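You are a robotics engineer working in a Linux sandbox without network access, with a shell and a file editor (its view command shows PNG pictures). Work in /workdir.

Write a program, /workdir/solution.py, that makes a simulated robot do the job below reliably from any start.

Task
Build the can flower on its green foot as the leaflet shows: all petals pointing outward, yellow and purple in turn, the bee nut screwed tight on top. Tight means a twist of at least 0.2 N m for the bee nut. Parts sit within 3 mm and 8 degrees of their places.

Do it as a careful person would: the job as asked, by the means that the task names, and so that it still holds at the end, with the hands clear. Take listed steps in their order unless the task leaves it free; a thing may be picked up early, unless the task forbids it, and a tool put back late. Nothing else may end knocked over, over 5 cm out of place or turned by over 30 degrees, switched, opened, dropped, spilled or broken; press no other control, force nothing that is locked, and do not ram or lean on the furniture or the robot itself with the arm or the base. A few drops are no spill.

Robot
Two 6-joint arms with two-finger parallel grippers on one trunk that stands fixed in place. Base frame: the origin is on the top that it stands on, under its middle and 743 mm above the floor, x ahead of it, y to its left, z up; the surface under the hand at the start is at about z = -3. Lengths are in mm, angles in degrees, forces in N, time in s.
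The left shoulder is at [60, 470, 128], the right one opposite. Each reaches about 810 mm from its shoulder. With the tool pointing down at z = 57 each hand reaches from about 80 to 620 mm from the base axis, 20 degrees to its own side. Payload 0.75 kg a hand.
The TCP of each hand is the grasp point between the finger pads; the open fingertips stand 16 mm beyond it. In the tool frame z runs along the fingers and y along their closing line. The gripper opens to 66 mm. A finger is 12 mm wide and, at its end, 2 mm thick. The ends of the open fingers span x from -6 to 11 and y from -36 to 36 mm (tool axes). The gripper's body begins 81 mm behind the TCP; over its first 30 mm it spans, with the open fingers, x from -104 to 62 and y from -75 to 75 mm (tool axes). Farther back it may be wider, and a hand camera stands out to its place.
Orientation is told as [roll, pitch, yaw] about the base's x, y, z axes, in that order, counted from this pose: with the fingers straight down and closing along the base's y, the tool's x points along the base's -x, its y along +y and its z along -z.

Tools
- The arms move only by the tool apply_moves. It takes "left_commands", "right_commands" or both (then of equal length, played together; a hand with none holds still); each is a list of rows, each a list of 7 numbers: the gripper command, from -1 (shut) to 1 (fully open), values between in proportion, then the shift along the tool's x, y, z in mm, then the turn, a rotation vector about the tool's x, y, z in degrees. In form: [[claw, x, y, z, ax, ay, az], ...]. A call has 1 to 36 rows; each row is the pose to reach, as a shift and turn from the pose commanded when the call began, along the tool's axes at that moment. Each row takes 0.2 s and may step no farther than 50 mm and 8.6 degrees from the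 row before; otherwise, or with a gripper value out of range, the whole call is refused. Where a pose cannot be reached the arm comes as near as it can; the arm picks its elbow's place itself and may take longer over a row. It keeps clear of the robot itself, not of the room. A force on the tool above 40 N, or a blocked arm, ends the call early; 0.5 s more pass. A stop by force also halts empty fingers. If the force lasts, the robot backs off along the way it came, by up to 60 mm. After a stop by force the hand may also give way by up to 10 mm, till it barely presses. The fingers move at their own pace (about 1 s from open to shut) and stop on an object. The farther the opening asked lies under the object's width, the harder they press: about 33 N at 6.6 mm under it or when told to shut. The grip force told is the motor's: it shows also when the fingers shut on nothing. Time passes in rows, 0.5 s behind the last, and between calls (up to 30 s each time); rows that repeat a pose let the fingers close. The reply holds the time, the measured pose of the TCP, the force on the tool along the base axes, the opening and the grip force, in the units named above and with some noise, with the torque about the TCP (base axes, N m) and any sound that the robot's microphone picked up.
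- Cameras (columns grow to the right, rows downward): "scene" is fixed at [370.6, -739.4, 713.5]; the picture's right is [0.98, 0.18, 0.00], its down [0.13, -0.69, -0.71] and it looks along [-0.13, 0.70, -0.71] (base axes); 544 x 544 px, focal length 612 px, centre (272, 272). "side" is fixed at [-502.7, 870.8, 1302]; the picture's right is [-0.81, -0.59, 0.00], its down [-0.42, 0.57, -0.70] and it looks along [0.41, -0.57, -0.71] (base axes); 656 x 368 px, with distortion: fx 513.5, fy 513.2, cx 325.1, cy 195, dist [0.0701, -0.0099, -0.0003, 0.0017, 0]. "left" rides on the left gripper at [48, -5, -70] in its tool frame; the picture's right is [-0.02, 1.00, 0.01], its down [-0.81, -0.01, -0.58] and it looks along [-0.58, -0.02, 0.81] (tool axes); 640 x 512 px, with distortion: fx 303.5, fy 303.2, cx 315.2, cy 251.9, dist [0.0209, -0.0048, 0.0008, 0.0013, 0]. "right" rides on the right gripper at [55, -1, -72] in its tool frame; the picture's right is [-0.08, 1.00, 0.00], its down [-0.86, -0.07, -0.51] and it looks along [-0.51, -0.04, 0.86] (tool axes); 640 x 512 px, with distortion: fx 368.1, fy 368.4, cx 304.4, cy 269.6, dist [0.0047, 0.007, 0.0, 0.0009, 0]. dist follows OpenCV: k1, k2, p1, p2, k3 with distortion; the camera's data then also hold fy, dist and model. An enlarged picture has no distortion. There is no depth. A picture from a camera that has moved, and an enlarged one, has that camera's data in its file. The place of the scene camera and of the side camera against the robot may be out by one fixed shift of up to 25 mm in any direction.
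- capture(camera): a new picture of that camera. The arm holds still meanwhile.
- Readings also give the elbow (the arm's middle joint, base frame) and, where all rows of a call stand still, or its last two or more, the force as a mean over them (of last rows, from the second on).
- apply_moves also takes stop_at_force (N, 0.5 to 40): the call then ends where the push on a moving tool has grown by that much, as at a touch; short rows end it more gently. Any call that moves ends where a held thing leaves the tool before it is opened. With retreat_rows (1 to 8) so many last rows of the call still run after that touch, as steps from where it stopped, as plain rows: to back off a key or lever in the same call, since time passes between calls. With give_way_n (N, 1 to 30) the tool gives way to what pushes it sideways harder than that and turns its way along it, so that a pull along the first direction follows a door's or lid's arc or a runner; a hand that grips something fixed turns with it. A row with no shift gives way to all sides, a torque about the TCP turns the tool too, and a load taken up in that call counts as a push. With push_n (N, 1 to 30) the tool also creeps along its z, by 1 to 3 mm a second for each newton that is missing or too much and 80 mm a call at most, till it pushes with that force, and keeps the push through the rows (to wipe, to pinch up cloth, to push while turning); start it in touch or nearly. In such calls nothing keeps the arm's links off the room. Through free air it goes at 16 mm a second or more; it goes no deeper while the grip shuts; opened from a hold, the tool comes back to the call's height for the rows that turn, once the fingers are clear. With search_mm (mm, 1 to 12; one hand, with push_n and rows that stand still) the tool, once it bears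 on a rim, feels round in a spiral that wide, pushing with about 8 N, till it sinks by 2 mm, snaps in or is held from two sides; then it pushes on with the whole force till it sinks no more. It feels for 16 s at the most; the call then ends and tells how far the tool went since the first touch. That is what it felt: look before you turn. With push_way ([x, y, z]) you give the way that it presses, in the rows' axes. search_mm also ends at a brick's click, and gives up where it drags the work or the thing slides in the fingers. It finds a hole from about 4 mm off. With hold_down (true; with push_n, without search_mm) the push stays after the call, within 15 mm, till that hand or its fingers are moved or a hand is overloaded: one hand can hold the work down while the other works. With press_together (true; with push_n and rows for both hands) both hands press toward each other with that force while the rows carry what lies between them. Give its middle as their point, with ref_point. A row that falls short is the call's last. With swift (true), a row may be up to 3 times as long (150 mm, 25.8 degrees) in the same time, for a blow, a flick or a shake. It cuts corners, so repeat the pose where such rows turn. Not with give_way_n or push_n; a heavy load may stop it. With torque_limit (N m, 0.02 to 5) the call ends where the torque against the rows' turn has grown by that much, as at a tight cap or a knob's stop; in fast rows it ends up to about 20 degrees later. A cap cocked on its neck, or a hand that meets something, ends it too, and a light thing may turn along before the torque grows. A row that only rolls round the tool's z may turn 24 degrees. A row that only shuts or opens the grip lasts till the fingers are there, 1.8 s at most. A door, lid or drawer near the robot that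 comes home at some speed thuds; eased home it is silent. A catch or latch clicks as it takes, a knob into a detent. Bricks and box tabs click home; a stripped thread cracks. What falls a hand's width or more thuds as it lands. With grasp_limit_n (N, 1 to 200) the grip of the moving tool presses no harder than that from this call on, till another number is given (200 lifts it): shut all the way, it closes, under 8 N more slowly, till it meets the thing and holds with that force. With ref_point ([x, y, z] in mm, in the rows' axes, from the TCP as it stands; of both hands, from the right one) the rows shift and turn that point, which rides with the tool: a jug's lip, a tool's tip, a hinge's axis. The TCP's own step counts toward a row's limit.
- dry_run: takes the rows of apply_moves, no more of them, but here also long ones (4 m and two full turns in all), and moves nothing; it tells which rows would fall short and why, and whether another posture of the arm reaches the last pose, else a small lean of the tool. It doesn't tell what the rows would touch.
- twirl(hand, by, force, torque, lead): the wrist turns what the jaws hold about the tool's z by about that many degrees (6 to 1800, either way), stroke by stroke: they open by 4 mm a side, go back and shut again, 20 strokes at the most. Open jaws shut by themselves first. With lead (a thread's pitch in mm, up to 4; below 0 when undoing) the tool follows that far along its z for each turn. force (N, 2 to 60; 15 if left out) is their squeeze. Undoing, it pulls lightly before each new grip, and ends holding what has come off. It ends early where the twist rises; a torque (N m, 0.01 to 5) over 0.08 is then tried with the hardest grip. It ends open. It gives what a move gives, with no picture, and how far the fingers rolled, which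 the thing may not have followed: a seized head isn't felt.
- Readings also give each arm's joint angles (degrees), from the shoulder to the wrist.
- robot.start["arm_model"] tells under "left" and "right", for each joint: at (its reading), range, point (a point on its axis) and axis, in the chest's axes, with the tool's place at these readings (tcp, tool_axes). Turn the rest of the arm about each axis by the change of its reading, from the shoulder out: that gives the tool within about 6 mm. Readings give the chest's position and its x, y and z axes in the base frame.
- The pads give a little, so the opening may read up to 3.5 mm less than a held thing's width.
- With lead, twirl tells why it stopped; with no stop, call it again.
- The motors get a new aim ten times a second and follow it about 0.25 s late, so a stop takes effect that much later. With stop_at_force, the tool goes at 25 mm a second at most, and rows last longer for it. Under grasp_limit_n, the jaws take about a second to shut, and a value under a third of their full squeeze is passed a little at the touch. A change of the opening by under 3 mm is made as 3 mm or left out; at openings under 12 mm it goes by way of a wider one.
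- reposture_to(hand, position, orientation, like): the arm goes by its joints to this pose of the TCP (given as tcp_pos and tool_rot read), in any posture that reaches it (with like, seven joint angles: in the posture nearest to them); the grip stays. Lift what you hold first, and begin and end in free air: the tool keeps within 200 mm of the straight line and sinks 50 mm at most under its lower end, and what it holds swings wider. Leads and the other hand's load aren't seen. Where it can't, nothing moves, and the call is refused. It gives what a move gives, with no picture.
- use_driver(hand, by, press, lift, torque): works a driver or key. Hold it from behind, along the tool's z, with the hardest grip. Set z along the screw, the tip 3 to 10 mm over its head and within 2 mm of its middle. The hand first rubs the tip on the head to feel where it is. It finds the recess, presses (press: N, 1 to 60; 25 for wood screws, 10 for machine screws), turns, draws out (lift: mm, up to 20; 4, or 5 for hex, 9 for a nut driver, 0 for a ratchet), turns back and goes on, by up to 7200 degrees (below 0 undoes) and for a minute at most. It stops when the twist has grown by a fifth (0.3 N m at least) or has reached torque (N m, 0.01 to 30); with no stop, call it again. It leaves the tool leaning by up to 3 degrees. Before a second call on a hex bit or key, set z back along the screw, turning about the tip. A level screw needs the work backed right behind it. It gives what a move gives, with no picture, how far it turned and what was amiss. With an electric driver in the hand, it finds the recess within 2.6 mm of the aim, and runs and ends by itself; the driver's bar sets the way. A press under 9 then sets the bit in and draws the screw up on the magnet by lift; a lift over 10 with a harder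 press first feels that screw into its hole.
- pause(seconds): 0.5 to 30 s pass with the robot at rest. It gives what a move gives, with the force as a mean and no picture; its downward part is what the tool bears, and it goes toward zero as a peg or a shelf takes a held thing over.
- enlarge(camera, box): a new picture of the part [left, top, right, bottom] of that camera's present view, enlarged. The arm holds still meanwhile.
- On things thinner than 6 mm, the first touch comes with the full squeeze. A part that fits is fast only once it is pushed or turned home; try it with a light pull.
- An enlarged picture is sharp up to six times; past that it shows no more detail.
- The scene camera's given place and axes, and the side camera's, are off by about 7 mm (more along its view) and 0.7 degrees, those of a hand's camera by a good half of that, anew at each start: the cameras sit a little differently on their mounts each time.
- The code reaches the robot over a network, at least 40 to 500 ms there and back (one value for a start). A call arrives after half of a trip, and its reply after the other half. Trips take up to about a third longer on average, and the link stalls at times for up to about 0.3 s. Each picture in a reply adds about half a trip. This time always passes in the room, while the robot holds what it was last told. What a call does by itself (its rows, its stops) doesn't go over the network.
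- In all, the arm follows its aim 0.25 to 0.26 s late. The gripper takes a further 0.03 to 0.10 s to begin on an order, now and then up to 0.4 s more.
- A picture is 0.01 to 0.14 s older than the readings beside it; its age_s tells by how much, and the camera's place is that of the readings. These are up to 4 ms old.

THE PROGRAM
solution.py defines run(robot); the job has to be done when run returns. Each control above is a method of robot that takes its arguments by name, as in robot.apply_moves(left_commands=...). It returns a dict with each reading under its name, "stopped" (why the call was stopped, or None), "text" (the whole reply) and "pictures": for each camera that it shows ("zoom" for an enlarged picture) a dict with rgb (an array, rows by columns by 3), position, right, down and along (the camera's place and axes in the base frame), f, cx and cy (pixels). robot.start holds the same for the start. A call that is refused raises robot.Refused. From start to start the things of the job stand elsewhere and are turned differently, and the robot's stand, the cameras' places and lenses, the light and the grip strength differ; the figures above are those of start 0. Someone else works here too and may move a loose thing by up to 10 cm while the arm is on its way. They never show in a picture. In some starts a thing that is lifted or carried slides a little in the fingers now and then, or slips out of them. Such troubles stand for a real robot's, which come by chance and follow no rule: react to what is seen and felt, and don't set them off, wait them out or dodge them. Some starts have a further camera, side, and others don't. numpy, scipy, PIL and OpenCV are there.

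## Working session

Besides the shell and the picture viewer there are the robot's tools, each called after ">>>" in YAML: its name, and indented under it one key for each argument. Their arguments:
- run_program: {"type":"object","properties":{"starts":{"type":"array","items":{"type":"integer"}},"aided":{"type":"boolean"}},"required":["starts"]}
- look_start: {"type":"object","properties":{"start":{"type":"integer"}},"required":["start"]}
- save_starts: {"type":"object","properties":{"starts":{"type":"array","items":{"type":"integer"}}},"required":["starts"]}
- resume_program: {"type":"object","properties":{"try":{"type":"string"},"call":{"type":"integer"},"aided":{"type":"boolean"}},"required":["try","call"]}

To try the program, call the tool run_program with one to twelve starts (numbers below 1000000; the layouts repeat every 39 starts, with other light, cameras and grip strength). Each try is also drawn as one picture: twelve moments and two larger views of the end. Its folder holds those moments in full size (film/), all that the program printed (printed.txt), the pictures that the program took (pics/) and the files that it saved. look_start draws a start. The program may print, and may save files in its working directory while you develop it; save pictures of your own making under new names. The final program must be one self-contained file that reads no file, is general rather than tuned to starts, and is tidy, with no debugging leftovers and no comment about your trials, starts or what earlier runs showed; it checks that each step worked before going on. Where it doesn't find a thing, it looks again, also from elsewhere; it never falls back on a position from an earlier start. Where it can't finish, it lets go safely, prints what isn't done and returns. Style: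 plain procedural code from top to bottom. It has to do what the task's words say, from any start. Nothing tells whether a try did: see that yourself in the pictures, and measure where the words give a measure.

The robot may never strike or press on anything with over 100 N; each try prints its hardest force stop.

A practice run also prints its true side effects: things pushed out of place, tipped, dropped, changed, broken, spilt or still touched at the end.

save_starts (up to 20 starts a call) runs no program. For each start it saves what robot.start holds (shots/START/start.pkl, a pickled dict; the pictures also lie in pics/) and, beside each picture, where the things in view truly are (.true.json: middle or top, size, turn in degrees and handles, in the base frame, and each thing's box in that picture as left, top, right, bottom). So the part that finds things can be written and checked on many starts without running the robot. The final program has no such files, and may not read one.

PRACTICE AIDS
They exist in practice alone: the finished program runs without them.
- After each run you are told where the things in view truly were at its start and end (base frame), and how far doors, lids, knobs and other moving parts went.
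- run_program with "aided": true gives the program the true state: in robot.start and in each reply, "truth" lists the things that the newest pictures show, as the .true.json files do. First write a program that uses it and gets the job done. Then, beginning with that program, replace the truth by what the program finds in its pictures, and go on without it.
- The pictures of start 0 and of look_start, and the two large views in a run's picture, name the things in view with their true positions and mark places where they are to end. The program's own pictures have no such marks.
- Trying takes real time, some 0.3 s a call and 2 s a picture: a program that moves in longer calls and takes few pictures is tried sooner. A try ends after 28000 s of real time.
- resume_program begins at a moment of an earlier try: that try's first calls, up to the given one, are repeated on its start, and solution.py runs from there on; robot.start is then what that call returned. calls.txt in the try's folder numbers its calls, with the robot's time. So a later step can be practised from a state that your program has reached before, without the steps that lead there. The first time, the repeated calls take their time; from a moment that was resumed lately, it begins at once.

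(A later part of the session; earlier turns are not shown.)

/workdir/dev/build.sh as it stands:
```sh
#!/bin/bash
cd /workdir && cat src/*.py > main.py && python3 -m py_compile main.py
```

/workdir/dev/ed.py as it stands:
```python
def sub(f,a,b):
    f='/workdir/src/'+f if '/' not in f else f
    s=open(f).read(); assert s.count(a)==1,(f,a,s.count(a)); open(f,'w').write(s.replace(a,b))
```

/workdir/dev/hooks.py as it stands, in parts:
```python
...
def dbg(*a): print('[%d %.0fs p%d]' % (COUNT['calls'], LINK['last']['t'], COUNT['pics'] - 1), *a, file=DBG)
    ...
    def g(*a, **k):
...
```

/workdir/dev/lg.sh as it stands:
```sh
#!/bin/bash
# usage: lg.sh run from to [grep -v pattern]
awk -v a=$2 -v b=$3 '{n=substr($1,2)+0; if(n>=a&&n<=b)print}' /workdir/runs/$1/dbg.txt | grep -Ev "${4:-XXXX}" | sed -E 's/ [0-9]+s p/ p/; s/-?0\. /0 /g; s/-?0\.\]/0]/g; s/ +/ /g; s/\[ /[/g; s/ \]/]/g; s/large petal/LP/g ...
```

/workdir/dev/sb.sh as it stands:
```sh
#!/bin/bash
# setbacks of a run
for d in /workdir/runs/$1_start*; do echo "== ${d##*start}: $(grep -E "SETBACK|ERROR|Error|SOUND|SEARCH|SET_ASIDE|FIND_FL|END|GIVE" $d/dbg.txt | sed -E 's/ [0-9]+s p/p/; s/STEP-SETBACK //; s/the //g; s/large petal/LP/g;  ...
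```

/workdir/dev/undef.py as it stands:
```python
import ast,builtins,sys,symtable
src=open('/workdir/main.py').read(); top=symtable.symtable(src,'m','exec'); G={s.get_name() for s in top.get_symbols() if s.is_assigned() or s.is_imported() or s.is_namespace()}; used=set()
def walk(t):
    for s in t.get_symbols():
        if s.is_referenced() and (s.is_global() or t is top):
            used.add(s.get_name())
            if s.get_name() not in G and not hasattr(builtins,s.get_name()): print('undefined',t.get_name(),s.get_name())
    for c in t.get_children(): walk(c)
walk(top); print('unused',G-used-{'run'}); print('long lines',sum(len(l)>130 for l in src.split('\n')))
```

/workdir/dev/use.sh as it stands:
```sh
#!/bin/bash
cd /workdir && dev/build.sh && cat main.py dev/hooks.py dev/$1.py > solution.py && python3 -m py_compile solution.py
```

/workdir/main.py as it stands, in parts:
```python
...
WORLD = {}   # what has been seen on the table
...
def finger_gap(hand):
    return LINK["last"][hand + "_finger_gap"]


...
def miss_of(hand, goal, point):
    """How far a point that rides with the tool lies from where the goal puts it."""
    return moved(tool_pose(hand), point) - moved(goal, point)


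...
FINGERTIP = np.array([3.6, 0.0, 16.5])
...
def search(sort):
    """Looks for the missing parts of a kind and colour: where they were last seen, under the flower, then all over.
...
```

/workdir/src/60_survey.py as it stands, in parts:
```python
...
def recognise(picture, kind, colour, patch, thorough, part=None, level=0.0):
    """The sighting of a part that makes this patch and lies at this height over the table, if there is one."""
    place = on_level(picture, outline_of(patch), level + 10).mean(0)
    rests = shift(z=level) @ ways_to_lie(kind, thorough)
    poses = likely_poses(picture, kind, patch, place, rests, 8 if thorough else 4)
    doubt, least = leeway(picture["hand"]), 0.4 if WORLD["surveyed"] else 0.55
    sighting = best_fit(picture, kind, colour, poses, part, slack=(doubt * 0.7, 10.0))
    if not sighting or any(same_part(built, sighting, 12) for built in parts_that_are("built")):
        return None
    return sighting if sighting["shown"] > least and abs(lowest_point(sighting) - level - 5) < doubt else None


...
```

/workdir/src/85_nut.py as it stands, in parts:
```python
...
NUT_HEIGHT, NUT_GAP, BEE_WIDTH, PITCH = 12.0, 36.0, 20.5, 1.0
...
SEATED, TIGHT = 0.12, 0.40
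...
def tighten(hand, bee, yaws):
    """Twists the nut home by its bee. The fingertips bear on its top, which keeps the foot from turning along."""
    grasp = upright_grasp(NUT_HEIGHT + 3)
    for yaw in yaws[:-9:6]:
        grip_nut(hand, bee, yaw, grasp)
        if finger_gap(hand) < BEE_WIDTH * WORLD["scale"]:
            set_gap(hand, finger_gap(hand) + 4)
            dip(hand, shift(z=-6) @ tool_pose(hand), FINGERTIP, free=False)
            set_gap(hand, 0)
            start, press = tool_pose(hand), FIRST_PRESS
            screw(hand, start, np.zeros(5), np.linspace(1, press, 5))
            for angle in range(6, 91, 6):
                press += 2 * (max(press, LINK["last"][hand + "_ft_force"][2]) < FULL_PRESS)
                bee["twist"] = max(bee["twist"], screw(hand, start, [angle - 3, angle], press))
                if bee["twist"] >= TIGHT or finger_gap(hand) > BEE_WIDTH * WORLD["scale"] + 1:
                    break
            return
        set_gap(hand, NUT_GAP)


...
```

```bash
cd /workdir/dev && export OMP_NUM_THREADS=1 && cat > /tmp/e.py <<'EOF'
from ed import sub
sub('60_survey.py','''        return None
    return sighting if sighting["shown"] > least and''','''        return None
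    doubt += 14 * (WORLD["surveyed"] and sighting["score"] > 0.78)
    return sighting if sighting["shown"] > least and''')
EOF
python3 - < /tmp/e.py; cd .. && dev/build.sh; dev/sb.sh 050 | sed -e 's/\[[0-9p]*\] SET_ASIDE [a-z]* //g' | grep -E "== (41|42|43|44|92)"; dev/lg.sh 050_start47 895 990 'settle|past|tip' | cut -c1-120
```

```text
== 41: [347p187] LP has slid in fingers [582p255] small disc has slid in fingers [592p258] stopped in row 4 (left hand): held thing left tool; commande [917p336] END [] 0 [0.44] 
== 42: [324p195] arm does not settle [642p275] SP is not held well [644p275] SP has slipped [657p286] SEARCH ('SP', 'teal') [969p363] END [] 0 [0.4] 
== 43: [319p188] stopped in row 5 (left hand): held thing left tool; commande [321p188] large disc has slipped [333p197] SEARCH ('large disc', 'wood') [973p348] flower has been moved [989p355] END [] 0 [0.45] 
== 44: [580p342] LP did not go in [599p345] LP did not go in [643p355] LP did not go in [722p381] small disc is not where it was [738p395] SEARCH ('small disc', 'wood') [901p434] SP did not go in [1107p475] nut is not seen [1158p485] END [] 0 [0.45] 
== 92: [380p205] LP is not where it was [388p211] SEARCH ('LP', 'yellow') [906p337] stopped in row 1 (left hand): force on tool passed its limit [955p347] END [] 0 [0.41] 
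[895 p326] screw 250 T 0.23 [1.9 1.8 -1.1] Fz 3.9 gap 23.9 rise 1.6
[897 p326] screw 0 T 0.03 [0.9 -0.3 0.6] Fz 2.9 gap 35.7 rise 1.6
[898 p327] look_at bee T [0.82/1.00] [1.6 0.2 0] [0 0 0]
[902 p327] dip push 6.0 [0 -0.3 0.8]
[904 p327] screw 0 T 0.01 [0 0.1 -0.2] Fz 15.7 gap 17.1 rise 1.7
[905 p327] screw 6 T 0.15 [0.3 0.7 -0.3] Fz 18.4 gap 16.7 rise 1.7
[906 p327] screw 12 T 0.25 [0.4 0.8 -0.4] Fz 17.6 gap 16.3 rise 1.7
[907 p327] screw 18 T 0.34 [0.3 0.8 -0.1] Fz 27.0 gap 16.3 rise 1.7
[908 p327] screw 24 T 0.24 [0.3 1.1 -0.1] Fz 18.8 gap 16.7 rise 1.7
[909 p327] screw 30 T 0.25 [0.4 1.9 -0.3] Fz 26.2 gap 16.7 rise 1.7
[910 p327] screw 36 T 0.33 [0.4 2.7 -0.2] Fz 29.4 gap 17.1 rise 1.7
[911 p327] screw 42 T 0.34 [0.8 3.2 -0.4] Fz 24.3 gap 17.5 rise 1.7
[912 p327] screw 48 T 0.29 [1.7 3.6 -0.4] Fz 22.0 gap 18.2 rise 1.7
[913 p327] screw 54 T 0.24 [2.9 4.5 -0.2] Fz 26.9 gap 18.6 rise 1.7
[914 p327] screw 60 T 0.22 [3.9 5.2 -0.3] Fz 26.4 gap 18.6 rise 1.7
[915 p327] screw 66 T 0.01 [5.7 6.6 -0.5] Fz 27.0 gap 16.7 rise 1.7
[916 p327] screw 72 T -0.09 [7.1 6.4 -0.4] Fz 26.5 gap 15.6 rise 1.7
[917 p327] screw 78 T -0.08 [8.9 5.3 -0.4] Fz 24.1 gap 12.9 rise 1.7
[918 p327] screw 84 T 0.19 [10.1 2.8 0.2] Fz 20.9 gap 5.3 rise 1.7
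[919 p327] screw 90 T 0.21 [10.6 1.2 -0.2] Fz 29.6 gap 4.9 rise 1.7
[922 p328] look_at bee T [0.88/1.00] [-0.9 0.2 -0.1] [0 0 0]
[922 p328] SCREW_NUT
[924 p329] look_at bee T [0.86/1.00] [0.7 -0.3 -0.1] [0 0 0]
[929 p329] screw 70 T 0.09 [-1.6 -0.4 -0.7] Fz -0.3 gap 23.9 rise 1.5
[930 p329] screw 130 T 0.15 [2. 0.4 -0.4] Fz -1.2 gap 23.9 rise 1.5
[932 p329] screw 0 T -0.02 [1.7 1. 0.1] Fz 0.6 gap 35.7 rise 1.5
[933 p330] look_at bee T [None, 0.81/1.00] [6.9 -2.9 -0.5] [0 0 0]
[937 p330] dip push 6.0 [0.3 -0.5 0.8]
[939 p330] screw 0 T -0.15 [0 0 -0.3] Fz 18.5 gap 17.5 rise 1.0
[940 p330] screw 6 T 0.19 [-0.2 -0.1 -0.3] Fz 16.7 gap 17.1 rise 1.0
[941 p330] screw 12 T 0.19 [-0.6 -0.4 -0.3] Fz 17.5 gap 16.7 rise 1.0
[942 p330] screw 18 T 0.19 [-1.2 -0.4 -0.4] Fz 18.1 gap 16.7 rise 1.0
[943 p330] screw 24 T 0.36 [-1.3 -0.3 -0.5] Fz 22.5 gap 16.3 rise 1.0
[944 p330] STOPPED apply_moves stopped in row 2 (left hand): the force on the tool passed its limit at 40 N (the reading
[944 p330] screw 30 T stopped in row 2 (left hand): the force on the tool passed its limit at 40 N (the readings are fro
[946 p330] SCREW_NUT stopped in row 2 (left hand): the force on the tool passed its limit at 40 N (the readings are from
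[946 p330] STEP-SETBACK stopped in row 2 (left hand): the force on the tool passed its limit at 40 N (the readings are f
[946 p330] SCREW_NUT
[948 p331] look_at bee T [0.86/1.00] [-0.2 -0.1 0.7] [0 0 0]
[953 p331] screw 70 T 0.18 [-2.4 -1.5 -0.4] Fz 1.9 gap 23.9 rise 1.7
[955 p331] screw 0 T -0.01 [-0.5 0.1 0] Fz 0.4 gap 35.7 rise 1.7
[956 p332] look_at bee T [0.82/1.00] [0.3 0 -0.5] [0 0 0]
[962 p332] dip push 6.0 [-0.2 0.4 3.]
[964 p332] screw 0 T -0.09 [0.1 -0.1 -0.3] Fz 18.8 gap 18.2 rise 1.2
[965 p332] screw 6 T -0.1 [0.2 0.3 -0.1] Fz 11.5 gap 17.5 rise 1.2
[966 p332] screw 12 T 0.17 [0.1 -0.3 -0.2] Fz 19.9 gap 17.1 rise 1.2
[967 p332] screw 18 T 0.22 [-0.2 -1.2 -0.1] Fz 20.0 gap 16.7 rise 1.2
[968 p332] screw 24 T 0.21 [-1.3 -2. -0.2] Fz 18.5 gap 16.3 rise 1.2
[969 p332] screw 30 T 0.38 [-1.8 -2.4 -0.2] Fz 25.9 gap 16.3 rise 1.2
[970 p332] screw 36 T 0.51 [-2. -2.4 -0.3] Fz 24.5 gap 16.3 rise 1.2
[973 p333] look_at bee T [0.78/1.00] [-1. 0.5 1.5] [0 0 0]
[973 p333] INSPECT
[975 p334] look_at small disc T [0.96/0.20] [1.2 0.1 0.3] [-0.6 0.6 1.]
[977 p335] look_at SP T [0.90/0.99] [-0.3 0.4 0.9] [0.5 -0.1 -1.3]
[979 p336] look_at SP T [0.88/1.00] [-0.3 0.3 0.9] [0.1 -0.1 -0.7]
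[981 p337] look_at SP T [0.87/1.00] [0.1 0.4 0.7] [0.5 -0.2 -0.4]
[983 p338] look_at SP T [0.83/1.00] [0.4 0.3 0.8] [-0.3 0.5 -1.7]
[985 p339] look_at SP T [0.86/0.99] [-0.5 0.4 0.6] [0.3 0 -2.9]
[987 p340] look_at SP T [0.85/1.00] [0.6 0.6 0.9] [0.3 0.1 -0.4]
[989 p340] END [] 0 [0.51]
```

```bash
cd /workdir/dev && export OMP_NUM_THREADS=1 && cat > /tmp/e.py <<'EOF'
from ed import sub
sub('85_nut.py','''                if bee["twist"] >= TIGHT or finger_gap(hand) > BEE_WIDTH * WORLD["scale"] + 1:
''','''                held = -6 < finger_gap(hand) - BEE_WIDTH * WORLD["scale"] < 1
                if bee["twist"] >= TIGHT or not held or norm(miss_of(hand, start, FINGERTIP)) > 4.5:
''')
EOF
python3 - < /tmp/e.py; cd .. && dev/build.sh; python3 - <<'EOF'
import glob,re,pickle,numpy as np
for f in sorted(glob.glob('/workdir/runs/0[45]*/dbg.txt')):
    L=open(f).read().split('\n'); g=[]; on=False
    try: sc=float(re.findall(r'([\d.]+)\s*\]\s*\[', ' '.join(L[:3]))[0])
    except: continue
    for l in L:
        m=re.search(r'screw (\d+) T (\S+) \[(.*?)\] Fz (\S+) gap (\S+)',l)
        if m and float(m.group(5))<21.5 and int(m.group(1))<=30: g.append(float(m.group(5))-.205*sc)
    if g: print(f.split('/')[-2][1:],round(min(g),1),round(max(g),1),end=' | ')
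EOF
dev/lg.sh 050_start44 560 645 'past|tip' | cut -c1-130
```

```text
41_start21 -16.9 -16.6 | 41_start22 -14.4 -13.5 | 41_start26 -22.5 -21.5 | 41_start27 -16.9 -16.9 | 41_start28 -18.5 -16.9 | 41_start38 -18.4 -17.9 | 42_start28 18.9 19.2 | 43_start28 17.3 19.2 | 44_start28 16.5 19.2 | 47_start23 -15.3 -14.8 | 47_start24 -16.2 -13.5 | 47_start25 -16.7 -16.7 | 47_start32 -14.5 -14.2 | 47_start36 -35.2 -34.5 | 48_start15 -18.5 -17.8 | 48_start22 -15.1 -15.1 | 48_start30 -40.6 -37.8 | 48_start33 -16.5 -15.7 | 48_start34 -17.6 -17.3 | 48_start35 -15.0 -13.2 | 48_start37 -17.1 -16.5 | 49_start81 -14.3 -14.3 | 49_start86 -45.5 -44.4 | 49_start92 -16.8 -15.2 | 49_start95 -18.7 -18.0 | 49_start98 -16.2 -16.2 | 50_start40 -16.4 -14.7 | 50_start41 -13.8 -13.8 | 50_start42 -17.1 -16.8 | 50_start43 -16.8 -15.7 | 50_start44 -38.8 -38.8 | 50_start45 -12.8 -12.8 | 50_start46 -16.2 -16.2 | 50_start47 -16.1 -14.2 | 50_start92 -15.4 -15.1 | [562 p338] settle 0.8 7 [-0.7 0.3 0.1] [-0.8 0.4 -0.3]
[563 p338] dip 3.7 [-1.2 0.3 -1.4]
[564 p338] dip -1.4 [-0.8 0.8 -0.2]
[567 p339] in_hand T [0.90/0.65] gap 10.3 [-0.3 -0.4 0.3] [2.5 0.2 -1.1]
[567 p339] MOVE LP purple held [313. -325. 9.] tilt 22 0.0 r az 179 lean -1 steps 1 1
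[569 p340] look_at large disc T [0.91/0.66] [-0.4 0.9 0] [0 -0.1 -0.6]
[571 p341] in_hand T [0.96/0.65] gap 10.3 [0 0 -0.1] [0.1 -0.3 -0.1]
[577 p342] settle 0.5 4 [-0.3 0.7 2.1] [0.2 -0.5 -0.1]
[578 p342] dip push 11.4 [0.3 -0.9 2.8]
[579 p342] dip push 4.3 [0.3 -0.8 4.2]
[580 p342] STEP-SETBACK the LP did not go in
[580 p342] MOVE LP purple held [313. -325. 9.] tilt 22 2.5 r az 179 lean -0 steps 1 1
[582 p343] look_at large disc T [0.91/0.66] [0.7 0.9 0.1] [-0.2 0 -0.6]
[584 p344] in_hand T [0.96/0.65] gap 10.3 [0 0 0] [-0.4 0 0]
[596 p345] settle 0.5 10 [-0.5 -0.2 0.4] [0.4 0.9 -0.8]
[597 p345] dip push 10.7 [0 1. 2.]
[598 p345] dip push 3.5 [-0.1 1. 3.1]
[599 p345] STEP-SETBACK the LP did not go in
[599 p345] MOVE LP purple held [313. -325. 9.] tilt 22 5.0 r az 179 lean -0 steps 1 1
[601 p346] look_at large disc T [0.91/0.67] [0 -0.1 0.1] [-0.1 0.1 -1.6]
[603 p347] in_hand T [0.94/0.64] gap 10.1 [0 0.1 0] [-0.4 0 -0.1]
[611 p348] settle 0.5 6 [0.8 -1.7 -0.4] [0.3 -0.1 -1.8]
[612 p348] dip push 9.7 [0.1 -0.2 1.5]
[613 p348] dip push 3.0 [0 -0.4 0.1]
[614 p348] push [-0.1 -0.1 0.7] [-4.9, -8.4, -0.7]
[615 p349] in_hand T [0.96/0.64] gap 10.1 [0 0 0.1] [-0.3 0.1 -0.1]
[619 p350] look_at LP T [0.92/1.00] [0.1 -0.1 0.6] [-0.1 -0.2 0.3]
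[619 p350] MOVE LP yellow loose [554. -306. 8.] tilt 23 0.0 r az -180 lean -0 steps 1 0
[621 p351] look_at LP T [0.88/0.90] [0.3 0.7 0] [-0.2 0 0.1]
[624 p351] settle 1.5 1 [1.4 -2. -1.9] [-0.5 -1.1 0]
[627 p351] settle 0.8 2 [0.9 1.4 1.1] [0.1 0 2.]
[628 p351] dip 6.0 [-0.1 0.1 0.2]
[631 p352] in_hand T [0.92/0.65] gap 10.1 [-0.1 -0.2 -0.3] [0.6 0.2 -0.3]
[631 p352] MOVE LP yellow held [554. -305. 8.] tilt 23 0.0 r az 180 lean 0 steps 1 0
[633 p353] look_at large disc T [0.93/0.59] [0.1 -0.1 -0.2] [0.1 -0.1 0.3]
[635 p354] in_hand T [0.92/0.65] gap 10.1 [0 0 -0.1] [-0.1 -0.2 0]
[640 p355] settle 0.5 3 [0.7 -1. 0.9] [0.1 -0.4 0.1]
[641 p355] dip push 11.6 [-0.4 -1. 3.7]
[642 p355] dip push 5.2 [-0.5 -0.8 3.5]
[643 p355] STEP-SETBACK the LP did not go in
[643 p355] MOVE LP yellow held [554. -305. 8.] tilt 23 2.5 r az 180 lean 0 steps 1 0
[645 p356] look_at large disc T [0.91/0.61] [-0.2 0 -0.3] [0.1 -0.2 -0.2]
```

```bash
cd /workdir && cp -r src old/src_v13 && dev/use.sh full && (cd dev; python3 undef.py)
```

```text
unused {'change', 'SURVEY'}
long lines 0
```

>>> run_program:
  starts: [48,49,50,51,52,53,54,55,56,57,58,59]

```text
start 48: the program ran to its end; ended at 1508 s after 1112 calls; force stops 2, the hardest at 48 N; side effects: none; picture: runs/051_start48/film.png
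truly, at the start (base frame, mm): flower foot middle [349.0, -6.0, 70.0], turned -112.0 degrees; long stem bead middle [255.0, 209.0, 8.0], turned -163.0 degrees; pair of leaves middle [348.0, 204.0, 3.0], turned -11.0 degrees; long stem bead middle [173.0, 271.0, 8.0], turned 89.0 degrees; large slotted disc middle [371.0, -145.0, 8.0], turned -13.0 degrees; spacer bead middle [90.0, 15.0, 4.0], turned -43.0 degrees; small slotted disc middle [283.0, 116.0, 8.0], turned -176.0 degrees; domed bead middle [392.0, 113.0, 3.0], turned -60.0 degrees; large petal middle [168.0, -305.0, 0.0], turned 18.0 degrees; large petal middle [170.0, -158.0, 0.0], turned -33.0 degrees; large petal middle [267.0, -167.0, 0.0], turned 53.0 degrees; large petal middle [377.0, -329.0, 0.0], turned 158.0 degrees; large petal middle [155.0, -80.0, 0.0], turned -21.0 degrees; large petal middle [489.0, -273.0, 0.0], turned -17.0 degrees; small petal middle [380.0, 274.0, 9.0], turned -147.0 degrees; small petal middle [120.0, 210.0, 8.0], turned 149.0 degrees
truly, at the end (base frame, mm): flower foot middle [331.0, -17.0, 70.0], turned -144.0 degrees; long stem bead middle [331.0, -18.0, 25.0], turned -8.0 degrees; pair of leaves middle [331.0, -17.0, 41.0], turned -85.0 degrees; long stem bead middle [331.0, -17.0, 57.0], turned -167.0 degrees; large slotted disc middle [331.0, -17.0, 78.0], turned 37.0 degrees; spacer bead middle [331.0, -17.0, 95.0], turned -48.0 degrees; small slotted disc middle [331.0, -17.0, 112.0], turned 62.0 degrees; domed bead middle [331.0, -17.0, 128.0], turned -131.0 degrees; large petal middle [337.0, -76.0, 81.0], turned -84.0 degrees; large petal middle [284.0, -53.0, 81.0], turned -143.0 degrees; large petal middle [277.0, 6.0, 81.0], turned 157.0 degrees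; large petal middle [323.0, 41.0, 81.0], turned 97.0 degrees; large petal middle [378.0, 18.0, 81.0], turned 37.0 degrees; large petal middle [385.0, -40.0, 81.0], turned -23.0 degrees; small petal middle [310.0, -57.0, 112.0], turned -118.0 degrees; small petal middle [351.0, 22.0, 112.0], turned 62.0 degrees
The flower is built; the wrist read 0.46 N m at the nut.
{'calls': 1112, 'pics': 363} 2322 131

start 49: the program ran to its end; ended at 2213 s after 1866 calls; force stops 0; side effects: none; picture: runs/051_start49/film.png
truly, at the start (base frame, mm): flower foot middle [302.0, -41.0, 75.0], turned -109.0 degrees; long stem bead middle [411.0, -204.0, 10.0], turned 50.0 degrees; pair of leaves middle [376.0, 77.0, 5.0], turned 176.0 degrees; long stem bead middle [225.0, -222.0, 10.0], turned -32.0 degrees; large slotted disc middle [284.0, 280.0, 10.0], turned -100.0 degrees; spacer bead middle [409.0, -29.0, 6.0], turned 103.0 degrees; small slotted disc middle [341.0, -214.0, 10.0], turned -14.0 degrees; domed bead middle [146.0, -244.0, 5.0], turned -103.0 degrees; large petal middle [226.0, -307.0, 19.0], turned -94.0 degrees; large petal middle [375.0, -362.0, 1.0], turned -138.0 degrees; large petal middle [30.0, -160.0, 1.0], turned 156.0 degrees; large petal middle [132.0, -63.0, 1.0], turned 79.0 degrees; large petal middle [183.0, -97.0, 1.0], turned -94.0 degrees; large petal middle [559.0, -385.0, 1.0], turned -74.0 degrees; small petal middle [450.0, -109.0, 10.0], turned -138.0 degrees; small petal middle [468.0, 49.0, 10.0], turned -52.0 degrees
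truly, at the end (base frame, mm): flower foot middle [302.0, -41.0, 75.0], turned -110.0 degrees; long stem bead middle [302.0, -41.0, 28.0], turned 56.0 degrees; pair of leaves middle [302.0, -41.0, 45.0], turned 75.0 degrees; long stem bead middle [302.0, -41.0, 61.0], turned -22.0 degrees; large slotted disc middle [302.0, -41.0, 83.0], turned -50.0 degrees; spacer bead middle [435.0, -178.0, 6.0], turned 96.0 degrees; small slotted disc middle [341.0, -214.0, 10.0], turned -14.0 degrees; domed bead middle [146.0, -244.0, 5.0], turned -103.0 degrees; large petal middle [281.0, -99.0, 86.0], turned -110.0 degrees; large petal middle [342.0, -88.0, 86.0], turned -49.0 degrees; large petal middle [363.0, -30.0, 86.0], turned 11.0 degrees; large petal middle [323.0, 17.0, 86.0], turned 70.0 degrees; large petal middle [262.0, 6.0, 86.0], turned 131.0 degrees; large petal middle [582.0, -374.0, 14.0], turned -65.0 degrees; small petal middle [450.0, -109.0, 10.0], turned -138.0 degrees; small petal middle [468.0, 49.0, 10.0], turned -52.0 degrees
RuntimeError('too many pictures')
{'calls': 1866, 'pics': 1461} 2702 423

start 50: the program ran to its end; ended at 1254 s after 1054 calls; force stops 0; side effects: none; picture: runs/051_start50/film.png
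truly, at the start (base frame, mm): flower foot middle [289.0, 24.0, 70.0], turned -4.0 degrees; long stem bead middle [393.0, -186.0, 6.0], turned -117.0 degrees; pair of leaves middle [413.0, -38.0, 1.0], turned -53.0 degrees; long stem bead middle [214.0, -161.0, 6.0], turned 31.0 degrees; large slotted disc middle [301.0, -191.0, 6.0], turned -105.0 degrees; spacer bead middle [134.0, -150.0, 2.0], turned -32.0 degrees; small slotted disc middle [368.0, 345.0, 6.0], turned 137.0 degrees; domed bead middle [145.0, 184.0, 1.0], turned -29.0 degrees; large petal middle [211.0, -340.0, 4.0], turned 107.0 degrees; large petal middle [133.0, -87.0, -3.0], turned 147.0 degrees; large petal middle [36.0, -160.0, -3.0], turned 109.0 degrees; large petal middle [386.0, -365.0, 14.0], turned -107.0 degrees; large petal middle [436.0, -224.0, -3.0], turned 107.0 degrees; large petal middle [509.0, -375.0, -3.0], turned -151.0 degrees; small petal middle [390.0, 114.0, 5.0], turned 159.0 degrees; small petal middle [457.0, 86.0, 5.0], turned -63.0 degrees
truly, at the end (base frame, mm): flower foot middle [288.0, 24.0, 70.0], turned -64.0 degrees; long stem bead middle [288.0, 24.0, 56.0], turned -72.0 degrees; pair of leaves middle [288.0, 24.0, 40.0], turned -105.0 degrees; long stem bead middle [288.0, 24.0, 23.0], turned -83.0 degrees; large slotted disc middle [288.0, 24.0, 78.0], turned 89.0 degrees; spacer bead middle [288.0, 25.0, 96.0], turned 58.0 degrees; small slotted disc middle [288.0, 25.0, 113.0], turned -122.0 degrees; domed bead middle [288.0, 24.0, 130.0], turned -95.0 degrees; large petal middle [340.0, -7.0, 81.0], turned -31.0 degrees; large petal middle [342.0, 54.0, 81.0], turned 29.0 degrees; large petal middle [236.0, 56.0, 81.0], turned 149.0 degrees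; large petal middle [289.0, 86.0, 81.0], turned 89.0 degrees; small petal middle [313.0, 64.0, 114.0], turned 58.0 degrees; small petal middle [241.0, 26.0, 114.0], turned 178.0 degrees; small petal middle [309.0, -17.0, 114.0], turned -62.0 degrees; small petal middle [266.0, 66.0, 114.0], turned 118.0 degrees
The flower is built; the wrist read 0.4 N m at the nut.
{'calls': 1054, 'pics': 373} 1857 126

start 51: the program ran to its end; ended at 1140 s after 952 calls; force stops 0; side effects: none; picture: runs/051_start51/film.png
truly, at the start (base frame, mm): flower foot middle [303.0, 162.0, 71.0], turned 144.0 degrees; long stem bead middle [229.0, 268.0, 10.0], turned -135.0 degrees; pair of leaves middle [399.0, 223.0, 5.0], turned 88.0 degrees; long stem bead middle [488.0, -162.0, 10.0], turned -99.0 degrees; large slotted disc middle [121.0, -149.0, 10.0], turned 0.0 degrees; spacer bead middle [365.0, 309.0, 6.0], turned -74.0 degrees; small slotted disc middle [320.0, 261.0, 10.0], turned 18.0 degrees; domed bead middle [425.0, -113.0, 5.0], turned -135.0 degrees; large petal middle [224.0, 12.0, 1.0], turned 40.0 degrees; large petal middle [317.0, 4.0, 1.0], turned -126.0 degrees; large petal middle [284.0, -98.0, 18.0], turned -84.0 degrees; large petal middle [89.0, 57.0, 1.0], turned 179.0 degrees; large petal middle [408.0, 31.0, 1.0], turned 11.0 degrees; large petal middle [360.0, -144.0, 1.0], turned 171.0 degrees; small petal middle [73.0, 145.0, 9.0], turned -131.0 degrees; small petal middle [84.0, 308.0, 9.0], turned -99.0 degrees
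truly, at the end (base frame, mm): flower foot middle [304.0, 161.0, 71.0], turned 141.0 degrees; long stem bead middle [304.0, 161.0, 27.0], turned -124.0 degrees; pair of leaves middle [303.0, 161.0, 43.0], turned -2.0 degrees; long stem bead middle [304.0, 161.0, 59.0], turned 14.0 degrees; large slotted disc middle [304.0, 161.0, 79.0], turned -6.0 degrees; spacer bead middle [304.0, 161.0, 96.0], turned -51.0 degrees; small slotted disc middle [304.0, 161.0, 113.0], turned 24.0 degrees; domed bead middle [304.0, 161.0, 129.0], turned 146.0 degrees; large petal middle [362.0, 155.0, 82.0], turned -6.0 degrees; large petal middle [245.0, 167.0, 82.0], turned 174.0 degrees; large petal middle [269.0, 114.0, 82.0], turned -126.0 degrees; large petal middle [338.0, 209.0, 82.0], turned 54.0 degrees; large petal middle [279.0, 215.0, 82.0], turned 114.0 degrees; large petal middle [327.0, 108.0, 82.0], turned -66.0 degrees; small petal middle [299.0, 117.0, 114.0], turned -97.0 degrees; small petal middle [340.0, 135.0, 114.0], turned -36.0 degrees
The flower is built; the wrist read 0.46 N m at the nut.
{'calls': 952, 'pics': 350} 1768 119

start 52: the program ran to its end; ended at 1512 s after 1293 calls; force stops 0; side effects: none; picture: runs/051_start52/film.png
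truly, at the start (base frame, mm): flower foot middle [328.0, -21.0, 68.0], turned -95.0 degrees; long stem bead middle [209.0, 33.0, 5.0], turned -71.0 degrees; pair of leaves middle [469.0, 15.0, 0.0], turned -76.0 degrees; long stem bead middle [292.0, -345.0, 5.0], turned 32.0 degrees; large slotted disc middle [384.0, 111.0, 5.0], turned 0.0 degrees; spacer bead middle [143.0, 20.0, 1.0], turned -2.0 degrees; small slotted disc middle [192.0, -58.0, 5.0], turned -158.0 degrees; domed bead middle [459.0, -104.0, 0.0], turned -133.0 degrees; large petal middle [177.0, -262.0, -4.0], turned 20.0 degrees; large petal middle [182.0, -171.0, -4.0], turned -145.0 degrees; large petal middle [350.0, -108.0, -4.0], turned 82.0 degrees; large petal middle [621.0, -264.0, -4.0], turned 12.0 degrees; large petal middle [406.0, -316.0, -4.0], turned 99.0 degrees; large petal middle [486.0, -172.0, -4.0], turned -146.0 degrees; small petal middle [160.0, 302.0, 5.0], turned 113.0 degrees; small petal middle [253.0, 358.0, 5.0], turned -140.0 degrees
truly, at the end (base frame, mm): flower foot middle [327.0, -16.0, 68.0], turned -124.0 degrees; long stem bead middle [327.0, -16.0, 22.0], turned -106.0 degrees; pair of leaves middle [327.0, -16.0, 39.0], turned -150.0 degrees; long stem bead middle [327.0, -16.0, 55.0], turned 3.0 degrees; large slotted disc middle [327.0, -16.0, 76.0], turned 28.0 degrees; spacer bead middle [327.0, -16.0, 94.0], turned 7.0 degrees; small slotted disc middle [327.0, -16.0, 111.0], turned -123.0 degrees; domed bead middle [327.0, -16.0, 127.0], turned -163.0 degrees; large petal middle [380.0, 12.0, 79.0], turned 28.0 degrees; large petal middle [274.0, -44.0, 79.0], turned -152.0 degrees; large petal middle [276.0, 16.0, 79.0], turned 148.0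 degrees; large petal middle [328.0, 44.0, 79.0], turned 91.0 degrees; large petal middle [325.0, -76.0, 79.0], turned -92.0 degrees; large petal middle [377.0, -49.0, 79.0], turned -33.0 degrees; small petal middle [372.0, -18.0, 112.0], turned -3.0 degrees; small petal middle [302.0, -54.0, 112.0], turned -124.0 degrees
The flower is built; the wrist read 0.43 N m at the nut.
{'calls': 1293, 'pics': 551} 2318 191

start 53: the program ran to its end; ended at 1213 s after 954 calls; force stops 0; side effects: none; picture: runs/051_start53/film.png
truly, at the start (base frame, mm): flower foot middle [274.0, 45.0, 62.0], turned -118.0 degrees; long stem bead middle [538.0, 307.0, 1.0], turned 87.0 degrees; pair of leaves middle [450.0, 73.0, -4.0], turned 5.0 degrees; long stem bead middle [150.0, -210.0, 1.0], turned -28.0 degrees; large slotted disc middle [354.0, -107.0, 1.0], turned -84.0 degrees; spacer bead middle [249.0, 156.0, -3.0], turned 146.0 degrees; small slotted disc middle [413.0, 188.0, 1.0], turned 71.0 degrees; domed bead middle [335.0, 149.0, -4.0], turned -143.0 degrees; large petal middle [112.0, -7.0, -7.0], turned -2.0 degrees; large petal middle [339.0, -253.0, -7.0], turned 178.0 degrees; large petal middle [399.0, 12.0, -7.0], turned -12.0 degrees; large petal middle [439.0, -68.0, -7.0], turned 149.0 degrees; large petal middle [142.0, -313.0, -7.0], turned -109.0 degrees; large petal middle [453.0, -265.0, -7.0], turned 24.0 degrees; small petal middle [136.0, 91.0, 1.0], turned 98.0 degrees; small petal middle [110.0, 299.0, 1.0], turned 45.0 degrees
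truly, at the end (base frame, mm): flower foot middle [274.0, 44.0, 62.0], turned -119.0 degrees; long stem bead middle [274.0, 45.0, 49.0], turned 120.0 degrees; pair of leaves middle [274.0, 45.0, 33.0], turned -2.0 degrees; long stem bead middle [273.0, 44.0, 18.0], turned 110.0 degrees; large slotted disc middle [274.0, 45.0, 69.0], turned 117.0 degrees; small slotted disc middle [274.0, 44.0, 103.0], turned 25.0 degrees; domed bead middle [274.0, 45.0, 118.0], turned -142.0 degrees; large petal middle [332.0, 42.0, 72.0], turned -3.0 degrees; large petal middle [300.0, -6.0, 72.0], turned -63.0 degrees; large petal middle [243.0, -4.0, 72.0], turned -122.0 degrees; large petal middle [305.0, 93.0, 72.0], turned 57.0 degrees; large petal middle [248.0, 96.0, 72.0], turned 117.0 degrees; large petal middle [217.0, 48.0, 72.0], turned 176.0 degrees; small petal middle [310.0, 19.0, 103.0], turned -35.0 degrees; small petal middle [235.0, 26.0, 103.0], turned -155.0 degrees; small petal middle [314.0, 63.0, 103.0], turned 25.0 degrees
The flower is built; the wrist read 0.42 N m at the nut.
{'calls': 954, 'pics': 348} 1798 125

start 54: the program ran to its end; ended at 1479 s after 1125 calls; force stops 0; side effects: none; picture: runs/051_start54/film.png
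truly, at the start (base frame, mm): flower foot middle [363.0, -35.0, 69.0], turned 144.0 degrees; long stem bead middle [97.0, 280.0, 7.0], turned -124.0 degrees; pair of leaves middle [470.0, -29.0, 2.0], turned -79.0 degrees; long stem bead middle [403.0, -149.0, 7.0], turned 167.0 degrees; large slotted disc middle [314.0, -163.0, 7.0], turned -74.0 degrees; spacer bead middle [159.0, 213.0, 3.0], turned 158.0 degrees; small slotted disc middle [204.0, 131.0, 7.0], turned -103.0 degrees; domed bead middle [266.0, -62.0, 2.0], turned -28.0 degrees; large petal middle [213.0, -234.0, -1.0], turned -100.0 degrees; large petal middle [415.0, -287.0, 10.0], turned -37.0 degrees; large petal middle [198.0, -84.0, -1.0], turned 88.0 degrees; large petal middle [28.0, -166.0, -1.0], turned -132.0 degrees; large petal middle [239.0, -322.0, -1.0], turned 21.0 degrees; large petal middle [370.0, -295.0, 6.0], turned -10.0 degrees; small petal middle [443.0, 350.0, 7.0], turned -6.0 degrees; small petal middle [297.0, 134.0, 7.0], turned 135.0 degrees
truly, at the end (base frame, mm): flower foot middle [354.0, -52.0, 69.0], turned 109.0 degrees; long stem bead middle [354.0, -52.0, 56.0], turned -56.0 degrees; pair of leaves middle [354.0, -52.0, 40.0], turned 146.0 degrees; long stem bead middle [354.0, -52.0, 24.0], turned -160.0 degrees; large slotted disc middle [354.0, -52.0, 77.0], turned -154.0 degrees; spacer bead middle [354.0, -52.0, 94.0], turned -178.0 degrees; small slotted disc middle [354.0, -52.0, 111.0], turned -125.0 degrees; domed bead middle [354.0, -52.0, 127.0], turned -66.0 degrees; large petal middle [305.0, -19.0, 80.0], turned 146.0 degrees; large petal middle [358.0, 7.0, 80.0], turned 86.0 degrees; large petal middle [406.0, -26.0, 80.0], turned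 26.0 degrees; large petal middle [403.0, -84.0, 80.0], turned -31.0 degrees; large petal middle [350.0, -111.0, 80.0], turned -92.0 degrees; large petal middle [300.0, -78.0, 80.0], turned -155.0 degrees; small petal middle [373.0, -92.0, 112.0], turned -63.0 degrees; small petal middle [335.0, -12.0, 112.0], turned 115.0 degrees
The flower is built; the wrist read 0.46 N m at the nut.
{'calls': 1125, 'pics': 381} 2095 168

start 55: the program ran to its end; ended at 1269 s after 978 calls; force stops 0; side effects: none; picture: runs/051_start55/film.png
truly, at the start (base frame, mm): flower foot middle [308.0, 66.0, 67.0], turned 8.0 degrees; long stem bead middle [172.0, -9.0, 3.0], turned -124.0 degrees; pair of leaves middle [414.0, 60.0, -2.0], turned 39.0 degrees; long stem bead middle [301.0, -91.0, 3.0], turned -50.0 degrees; large slotted disc middle [187.0, 72.0, 3.0], turned 113.0 degrees; spacer bead middle [274.0, -130.0, -1.0], turned 167.0 degrees; small slotted disc middle [337.0, 203.0, 3.0], turned -2.0 degrees; domed bead middle [442.0, -118.0, -2.0], turned 2.0 degrees; large petal middle [115.0, -114.0, -6.0], turned 6.0 degrees; large petal middle [382.0, -51.0, -6.0], turned -40.0 degrees; large petal middle [490.0, -291.0, -6.0], turned -101.0 degrees; large petal middle [400.0, -217.0, 11.0], turned -85.0 degrees; large petal middle [275.0, -256.0, 6.0], turned 178.0 degrees; large petal middle [335.0, -318.0, -6.0], turned -122.0 degrees; small petal middle [304.0, 362.0, 2.0], turned -121.0 degrees; small petal middle [65.0, 201.0, 2.0], turned 172.0 degrees
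truly, at the end (base frame, mm): flower foot middle [311.0, 66.0, 67.0], turned 4.0 degrees; long stem bead middle [311.0, 66.0, 54.0], turned 117.0 degrees; pair of leaves middle [311.0, 67.0, 37.0], turned -4.0 degrees; long stem bead middle [311.0, 66.0, 20.0], turned -19.0 degrees; large slotted disc middle [311.0, 66.0, 75.0], turned 58.0 degrees; spacer bead middle [311.0, 67.0, 93.0], turned 43.0 degrees; small slotted disc middle [311.0, 66.0, 110.0], turned -30.0 degrees; domed bead middle [311.0, 66.0, 127.0], turned -34.0 degrees; large petal middle [282.0, 120.0, 78.0], turned 118.0 degrees; large petal middle [250.0, 69.0, 78.0], turned 177.0 degrees; large petal middle [279.0, 15.0, 78.0], turned -122.0 degrees; large petal middle [340.0, 13.0, 78.0], turned -62.0 degrees; large petal middle [372.0, 65.0, 78.0], turned -1.0 degrees; large petal middle [343.0, 118.0, 78.0], turned 58.0 degrees; small petal middle [271.0, 43.0, 111.0], turned -150.0 degrees; small petal middle [271.0, 89.0, 111.0], turned 149.0 degrees
The flower is built; the wrist read 0.41 N m at the nut.
{'calls': 978, 'pics': 357} 1871 142

start 56: the program ran to its end; ended at 1210 s after 974 calls; force stops 0; side effects: none; picture: runs/051_start56/film.png
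truly, at the start (base frame, mm): flower foot middle [276.0, -6.0, 65.0], turned -86.0 degrees; long stem bead middle [280.0, 121.0, 4.0], turned 173.0 degrees; pair of leaves middle [392.0, 109.0, 0.0], turned 77.0 degrees; long stem bead middle [192.0, 397.0, 4.0], turned -48.0 degrees; large slotted disc middle [154.0, 113.0, 4.0], turned -88.0 degrees; spacer bead middle [266.0, -109.0, 1.0], turned 37.0 degrees; small slotted disc middle [349.0, 222.0, 4.0], turned -81.0 degrees; domed bead middle [60.0, 332.0, 0.0], turned -71.0 degrees; large petal middle [113.0, -276.0, -4.0], turned 170.0 degrees; large petal middle [93.0, -55.0, -4.0], turned -82.0 degrees; large petal middle [285.0, -228.0, -4.0], turned -5.0 degrees; large petal middle [371.0, -57.0, -4.0], turned 158.0 degrees; large petal middle [388.0, -188.0, 3.0], turned 91.0 degrees; large petal middle [516.0, -202.0, -4.0], turned 28.0 degrees; small petal middle [162.0, -82.0, 4.0], turned -99.0 degrees; small petal middle [243.0, 355.0, 4.0], turned -153.0 degrees
truly, at the end (base frame, mm): flower foot middle [280.0, -6.0, 65.0], turned -128.0 degrees; long stem bead middle [280.0, -6.0, 21.0], turned 151.0 degrees; pair of leaves middle [280.0, -6.0, 37.0], turned -11.0 degrees; long stem bead middle [280.0, -6.0, 53.0], turned -31.0 degrees; large slotted disc middle [280.0, -6.0, 73.0], turned -129.0 degrees; spacer bead middle [280.0, -6.0, 90.0], turned -8.0 degrees; small slotted disc middle [280.0, -6.0, 106.0], turned 142.0 degrees; domed bead middle [280.0, -6.0, 122.0], turned 31.0 degrees; large petal middle [301.0, -60.0, 76.0], turned -68.0 degrees; large petal middle [259.0, 48.0, 76.0], turned 111.0 degrees; large petal middle [222.0, 2.0, 76.0], turned 172.0 degrees; large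 petal middle [244.0, -51.0, 76.0], turned -129.0 degrees; large petal middle [316.0, 39.0, 76.0], turned 51.0 degrees; large petal middle [336.0, -15.0, 76.0], turned -9.0 degrees; small petal middle [274.0, -50.0, 107.0], turned -98.0 degrees; small petal middle [286.0, 37.0, 107.0], turned 82.0 degrees
The flower is built; the wrist read 0.4 N m at the nut.
{'calls': 974, 'pics': 357} 1852 124

start 57: the program ran to its end; ended at 1207 s after 998 calls; force stops 0; side effects: none; picture: runs/051_start57/film.png
truly, at the start (base frame, mm): flower foot middle [352.0, 19.0, 70.0], turned -86.0 degrees; long stem bead middle [187.0, 70.0, 8.0], turned -1.0 degrees; pair of leaves middle [382.0, 170.0, 3.0], turned -65.0 degrees; long stem bead middle [88.0, 117.0, 8.0], turned 23.0 degrees; large slotted disc middle [347.0, -123.0, 8.0], turned 155.0 degrees; spacer bead middle [173.0, 187.0, 4.0], turned 95.0 degrees; small slotted disc middle [277.0, 150.0, 8.0], turned 123.0 degrees; domed bead middle [451.0, -87.0, 3.0], turned -78.0 degrees; large petal middle [285.0, -301.0, -1.0], turned 141.0 degrees; large petal middle [101.0, -237.0, -1.0], turned -71.0 degrees; large petal middle [105.0, -47.0, -1.0], turned 169.0 degrees; large petal middle [379.0, -286.0, -1.0], turned 160.0 degrees; large petal middle [83.0, -125.0, -1.0], turned 169.0 degrees; large petal middle [563.0, -264.0, -1.0], turned -45.0 degrees; small petal middle [199.0, -87.0, 8.0], turned 25.0 degrees; small petal middle [119.0, 297.0, 8.0], turned -109.0 degrees
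truly, at the end (base frame, mm): flower foot middle [342.0, 41.0, 70.0], turned -175.0 degrees; long stem bead middle [341.0, 41.0, 25.0], turned -149.0 degrees; pair of leaves middle [342.0, 41.0, 41.0], turned 120.0 degrees; long stem bead middle [342.0, 41.0, 57.0], turned -73.0 degrees; large slotted disc middle [342.0, 41.0, 78.0], turned -119.0 degrees; spacer bead middle [341.0, 41.0, 95.0], turned 16.0 degrees; small slotted disc middle [341.0, 41.0, 112.0], turned -144.0 degrees; domed bead middle [341.0, 41.0, 128.0], turned -144.0 degrees; large petal middle [283.0, 39.0, 80.0], turned -179.0 degrees; large petal middle [401.0, 43.0, 80.0], turned 2.0 degrees; large petal middle [370.0, 93.0, 80.0], turned 62.0 degrees; large petal middle [311.0, 91.0, 80.0], turned 122.0 degrees; large petal middle [373.0, -9.0, 80.0], turned -58.0 degrees; large petal middle [314.0, -11.0, 80.0], turned -119.0 degrees; small petal middle [301.0, 60.0, 112.0], turned 156.0 degrees; small petal middle [337.0, 86.0, 112.0], turned 96.0 degrees
The flower is built; the wrist read 0.42 N m at the nut.
{'calls': 998, 'pics': 378} 1884 124

start 58: the program ran to its end; ended at 1240 s after 935 calls; force stops 0; side effects: none; picture: runs/051_start58/film.png
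truly, at the start (base frame, mm): flower foot middle [169.0, 148.0, 72.0], turned -91.0 degrees; long stem bead middle [430.0, 386.0, 10.0], turned 146.0 degrees; pair of leaves middle [312.0, 216.0, 5.0], turned -169.0 degrees; long stem bead middle [390.0, 14.0, 10.0], turned -179.0 degrees; large slotted disc middle [307.0, 5.0, 10.0], turned -178.0 degrees; spacer bead middle [466.0, 101.0, 6.0], turned 166.0 degrees; small slotted disc middle [159.0, 38.0, 10.0], turned 106.0 degrees; domed bead middle [505.0, -294.0, 5.0], turned -175.0 degrees; large petal middle [216.0, -312.0, 1.0], turned -120.0 degrees; large petal middle [380.0, -296.0, 1.0], turned -110.0 degrees; large petal middle [232.0, -182.0, 8.0], turned 4.0 degrees; large petal middle [163.0, -104.0, 1.0], turned 113.0 degrees; large petal middle [437.0, -81.0, 1.0], turned -64.0 degrees; large petal middle [367.0, -248.0, 13.0], turned -117.0 degrees; small petal middle [238.0, 365.0, 9.0], turned -26.0 degrees; small petal middle [434.0, 23.0, 9.0], turned 96.0 degrees
truly, at the end (base frame, mm): flower foot middle [169.0, 149.0, 72.0], turned -98.0 degrees; long stem bead middle [169.0, 149.0, 60.0], turned 137.0 degrees; pair of leaves middle [169.0, 149.0, 43.0], turned 173.0 degrees; long stem bead middle [168.0, 149.0, 27.0], turned -152.0 degrees; large slotted disc middle [169.0, 149.0, 81.0], turned 173.0 degrees; spacer bead middle [169.0, 149.0, 98.0], turned 156.0 degrees; small slotted disc middle [169.0, 149.0, 115.0], turned 83.0 degrees; domed bead middle [169.0, 149.0, 132.0], turned -84.0 degrees; large petal middle [206.0, 196.0, 83.0], turned 52.0 degrees; large petal middle [133.0, 102.0, 83.0], turned -128.0 degrees; large petal middle [191.0, 94.0, 83.0], turned -69.0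 degrees; large petal middle [147.0, 204.0, 83.0], turned 112.0 degrees; large petal middle [110.0, 159.0, 83.0], turned 169.0 degrees; large petal middle [229.0, 141.0, 83.0], turned -7.0 degrees; small petal middle [175.0, 194.0, 116.0], turned 83.0 degrees; small petal middle [211.0, 167.0, 116.0], turned 24.0 degrees
The flower is built; the wrist read 0.5 N m at the nut.
{'calls': 935, 'pics': 353} 1907 116

start 59: the program ran to its end; ended at 1368 s after 1051 calls; force stops 0; side effects: none; picture: runs/051_start59/film.png
truly, at the start (base frame, mm): flower foot middle [341.0, 109.0, 67.0], turned -166.0 degrees; long stem bead middle [305.0, 193.0, 7.0], turned -117.0 degrees; pair of leaves middle [420.0, 256.0, 2.0], turned -84.0 degrees; long stem bead middle [206.0, -152.0, 7.0], turned -99.0 degrees; large slotted disc middle [405.0, -23.0, 7.0], turned 62.0 degrees; spacer bead middle [326.0, 467.0, 3.0], turned 174.0 degrees; small slotted disc middle [214.0, 172.0, 7.0], turned -43.0 degrees; domed bead middle [507.0, -114.0, 2.0], turned 20.0 degrees; large petal middle [608.0, -164.0, -2.0], turned -132.0 degrees; large petal middle [234.0, 97.0, -2.0], turned 170.0 degrees; large petal middle [283.0, -193.0, -2.0], turned -64.0 degrees; large petal middle [306.0, -1.0, -2.0], turned 113.0 degrees; large petal middle [121.0, 72.0, -2.0], turned -169.0 degrees; large petal middle [373.0, -196.0, -2.0], turned -103.0 degrees; small petal middle [242.0, 470.0, 6.0], turned 177.0 degrees; small petal middle [270.0, 384.0, 7.0], turned -154.0 degrees
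truly, at the end (base frame, mm): flower foot middle [344.0, 110.0, 67.0], turned -171.0 degrees; long stem bead middle [344.0, 109.0, 23.0], turned -64.0 degrees; pair of leaves middle [345.0, 109.0, 39.0], turned 166.0 degrees; long stem bead middle [345.0, 109.0, 55.0], turned -36.0 degrees; large slotted disc middle [345.0, 109.0, 75.0], turned 104.0 degrees; spacer bead middle [345.0, 109.0, 92.0], turned 104.0 degrees; small slotted disc middle [345.0, 109.0, 108.0], turned 13.0 degrees; domed bead middle [345.0, 109.0, 124.0], turned 50.0 degrees; large petal middle [359.0, 53.0, 78.0], turned -76.0 degrees; large petal middle [331.0, 165.0, 78.0], turned 104.0 degrees; large petal middle [386.0, 149.0, 78.0], turned 44.0 degrees; large petal middle [400.0, 93.0, 78.0], turned -16.0 degrees; large petal middle [290.0, 125.0, 78.0], turned 164.0 degrees; large petal middle [303.0, 70.0, 78.0], turned -137.0 degrees; small petal middle [357.0, 151.0, 109.0], turned 73.0 degrees; small petal middle [387.0, 119.0, 109.0], turned 13.0 degrees
The flower is built; the wrist read 0.42 N m at the nut.
{'calls': 1051, 'pics': 399} 2062 139
```

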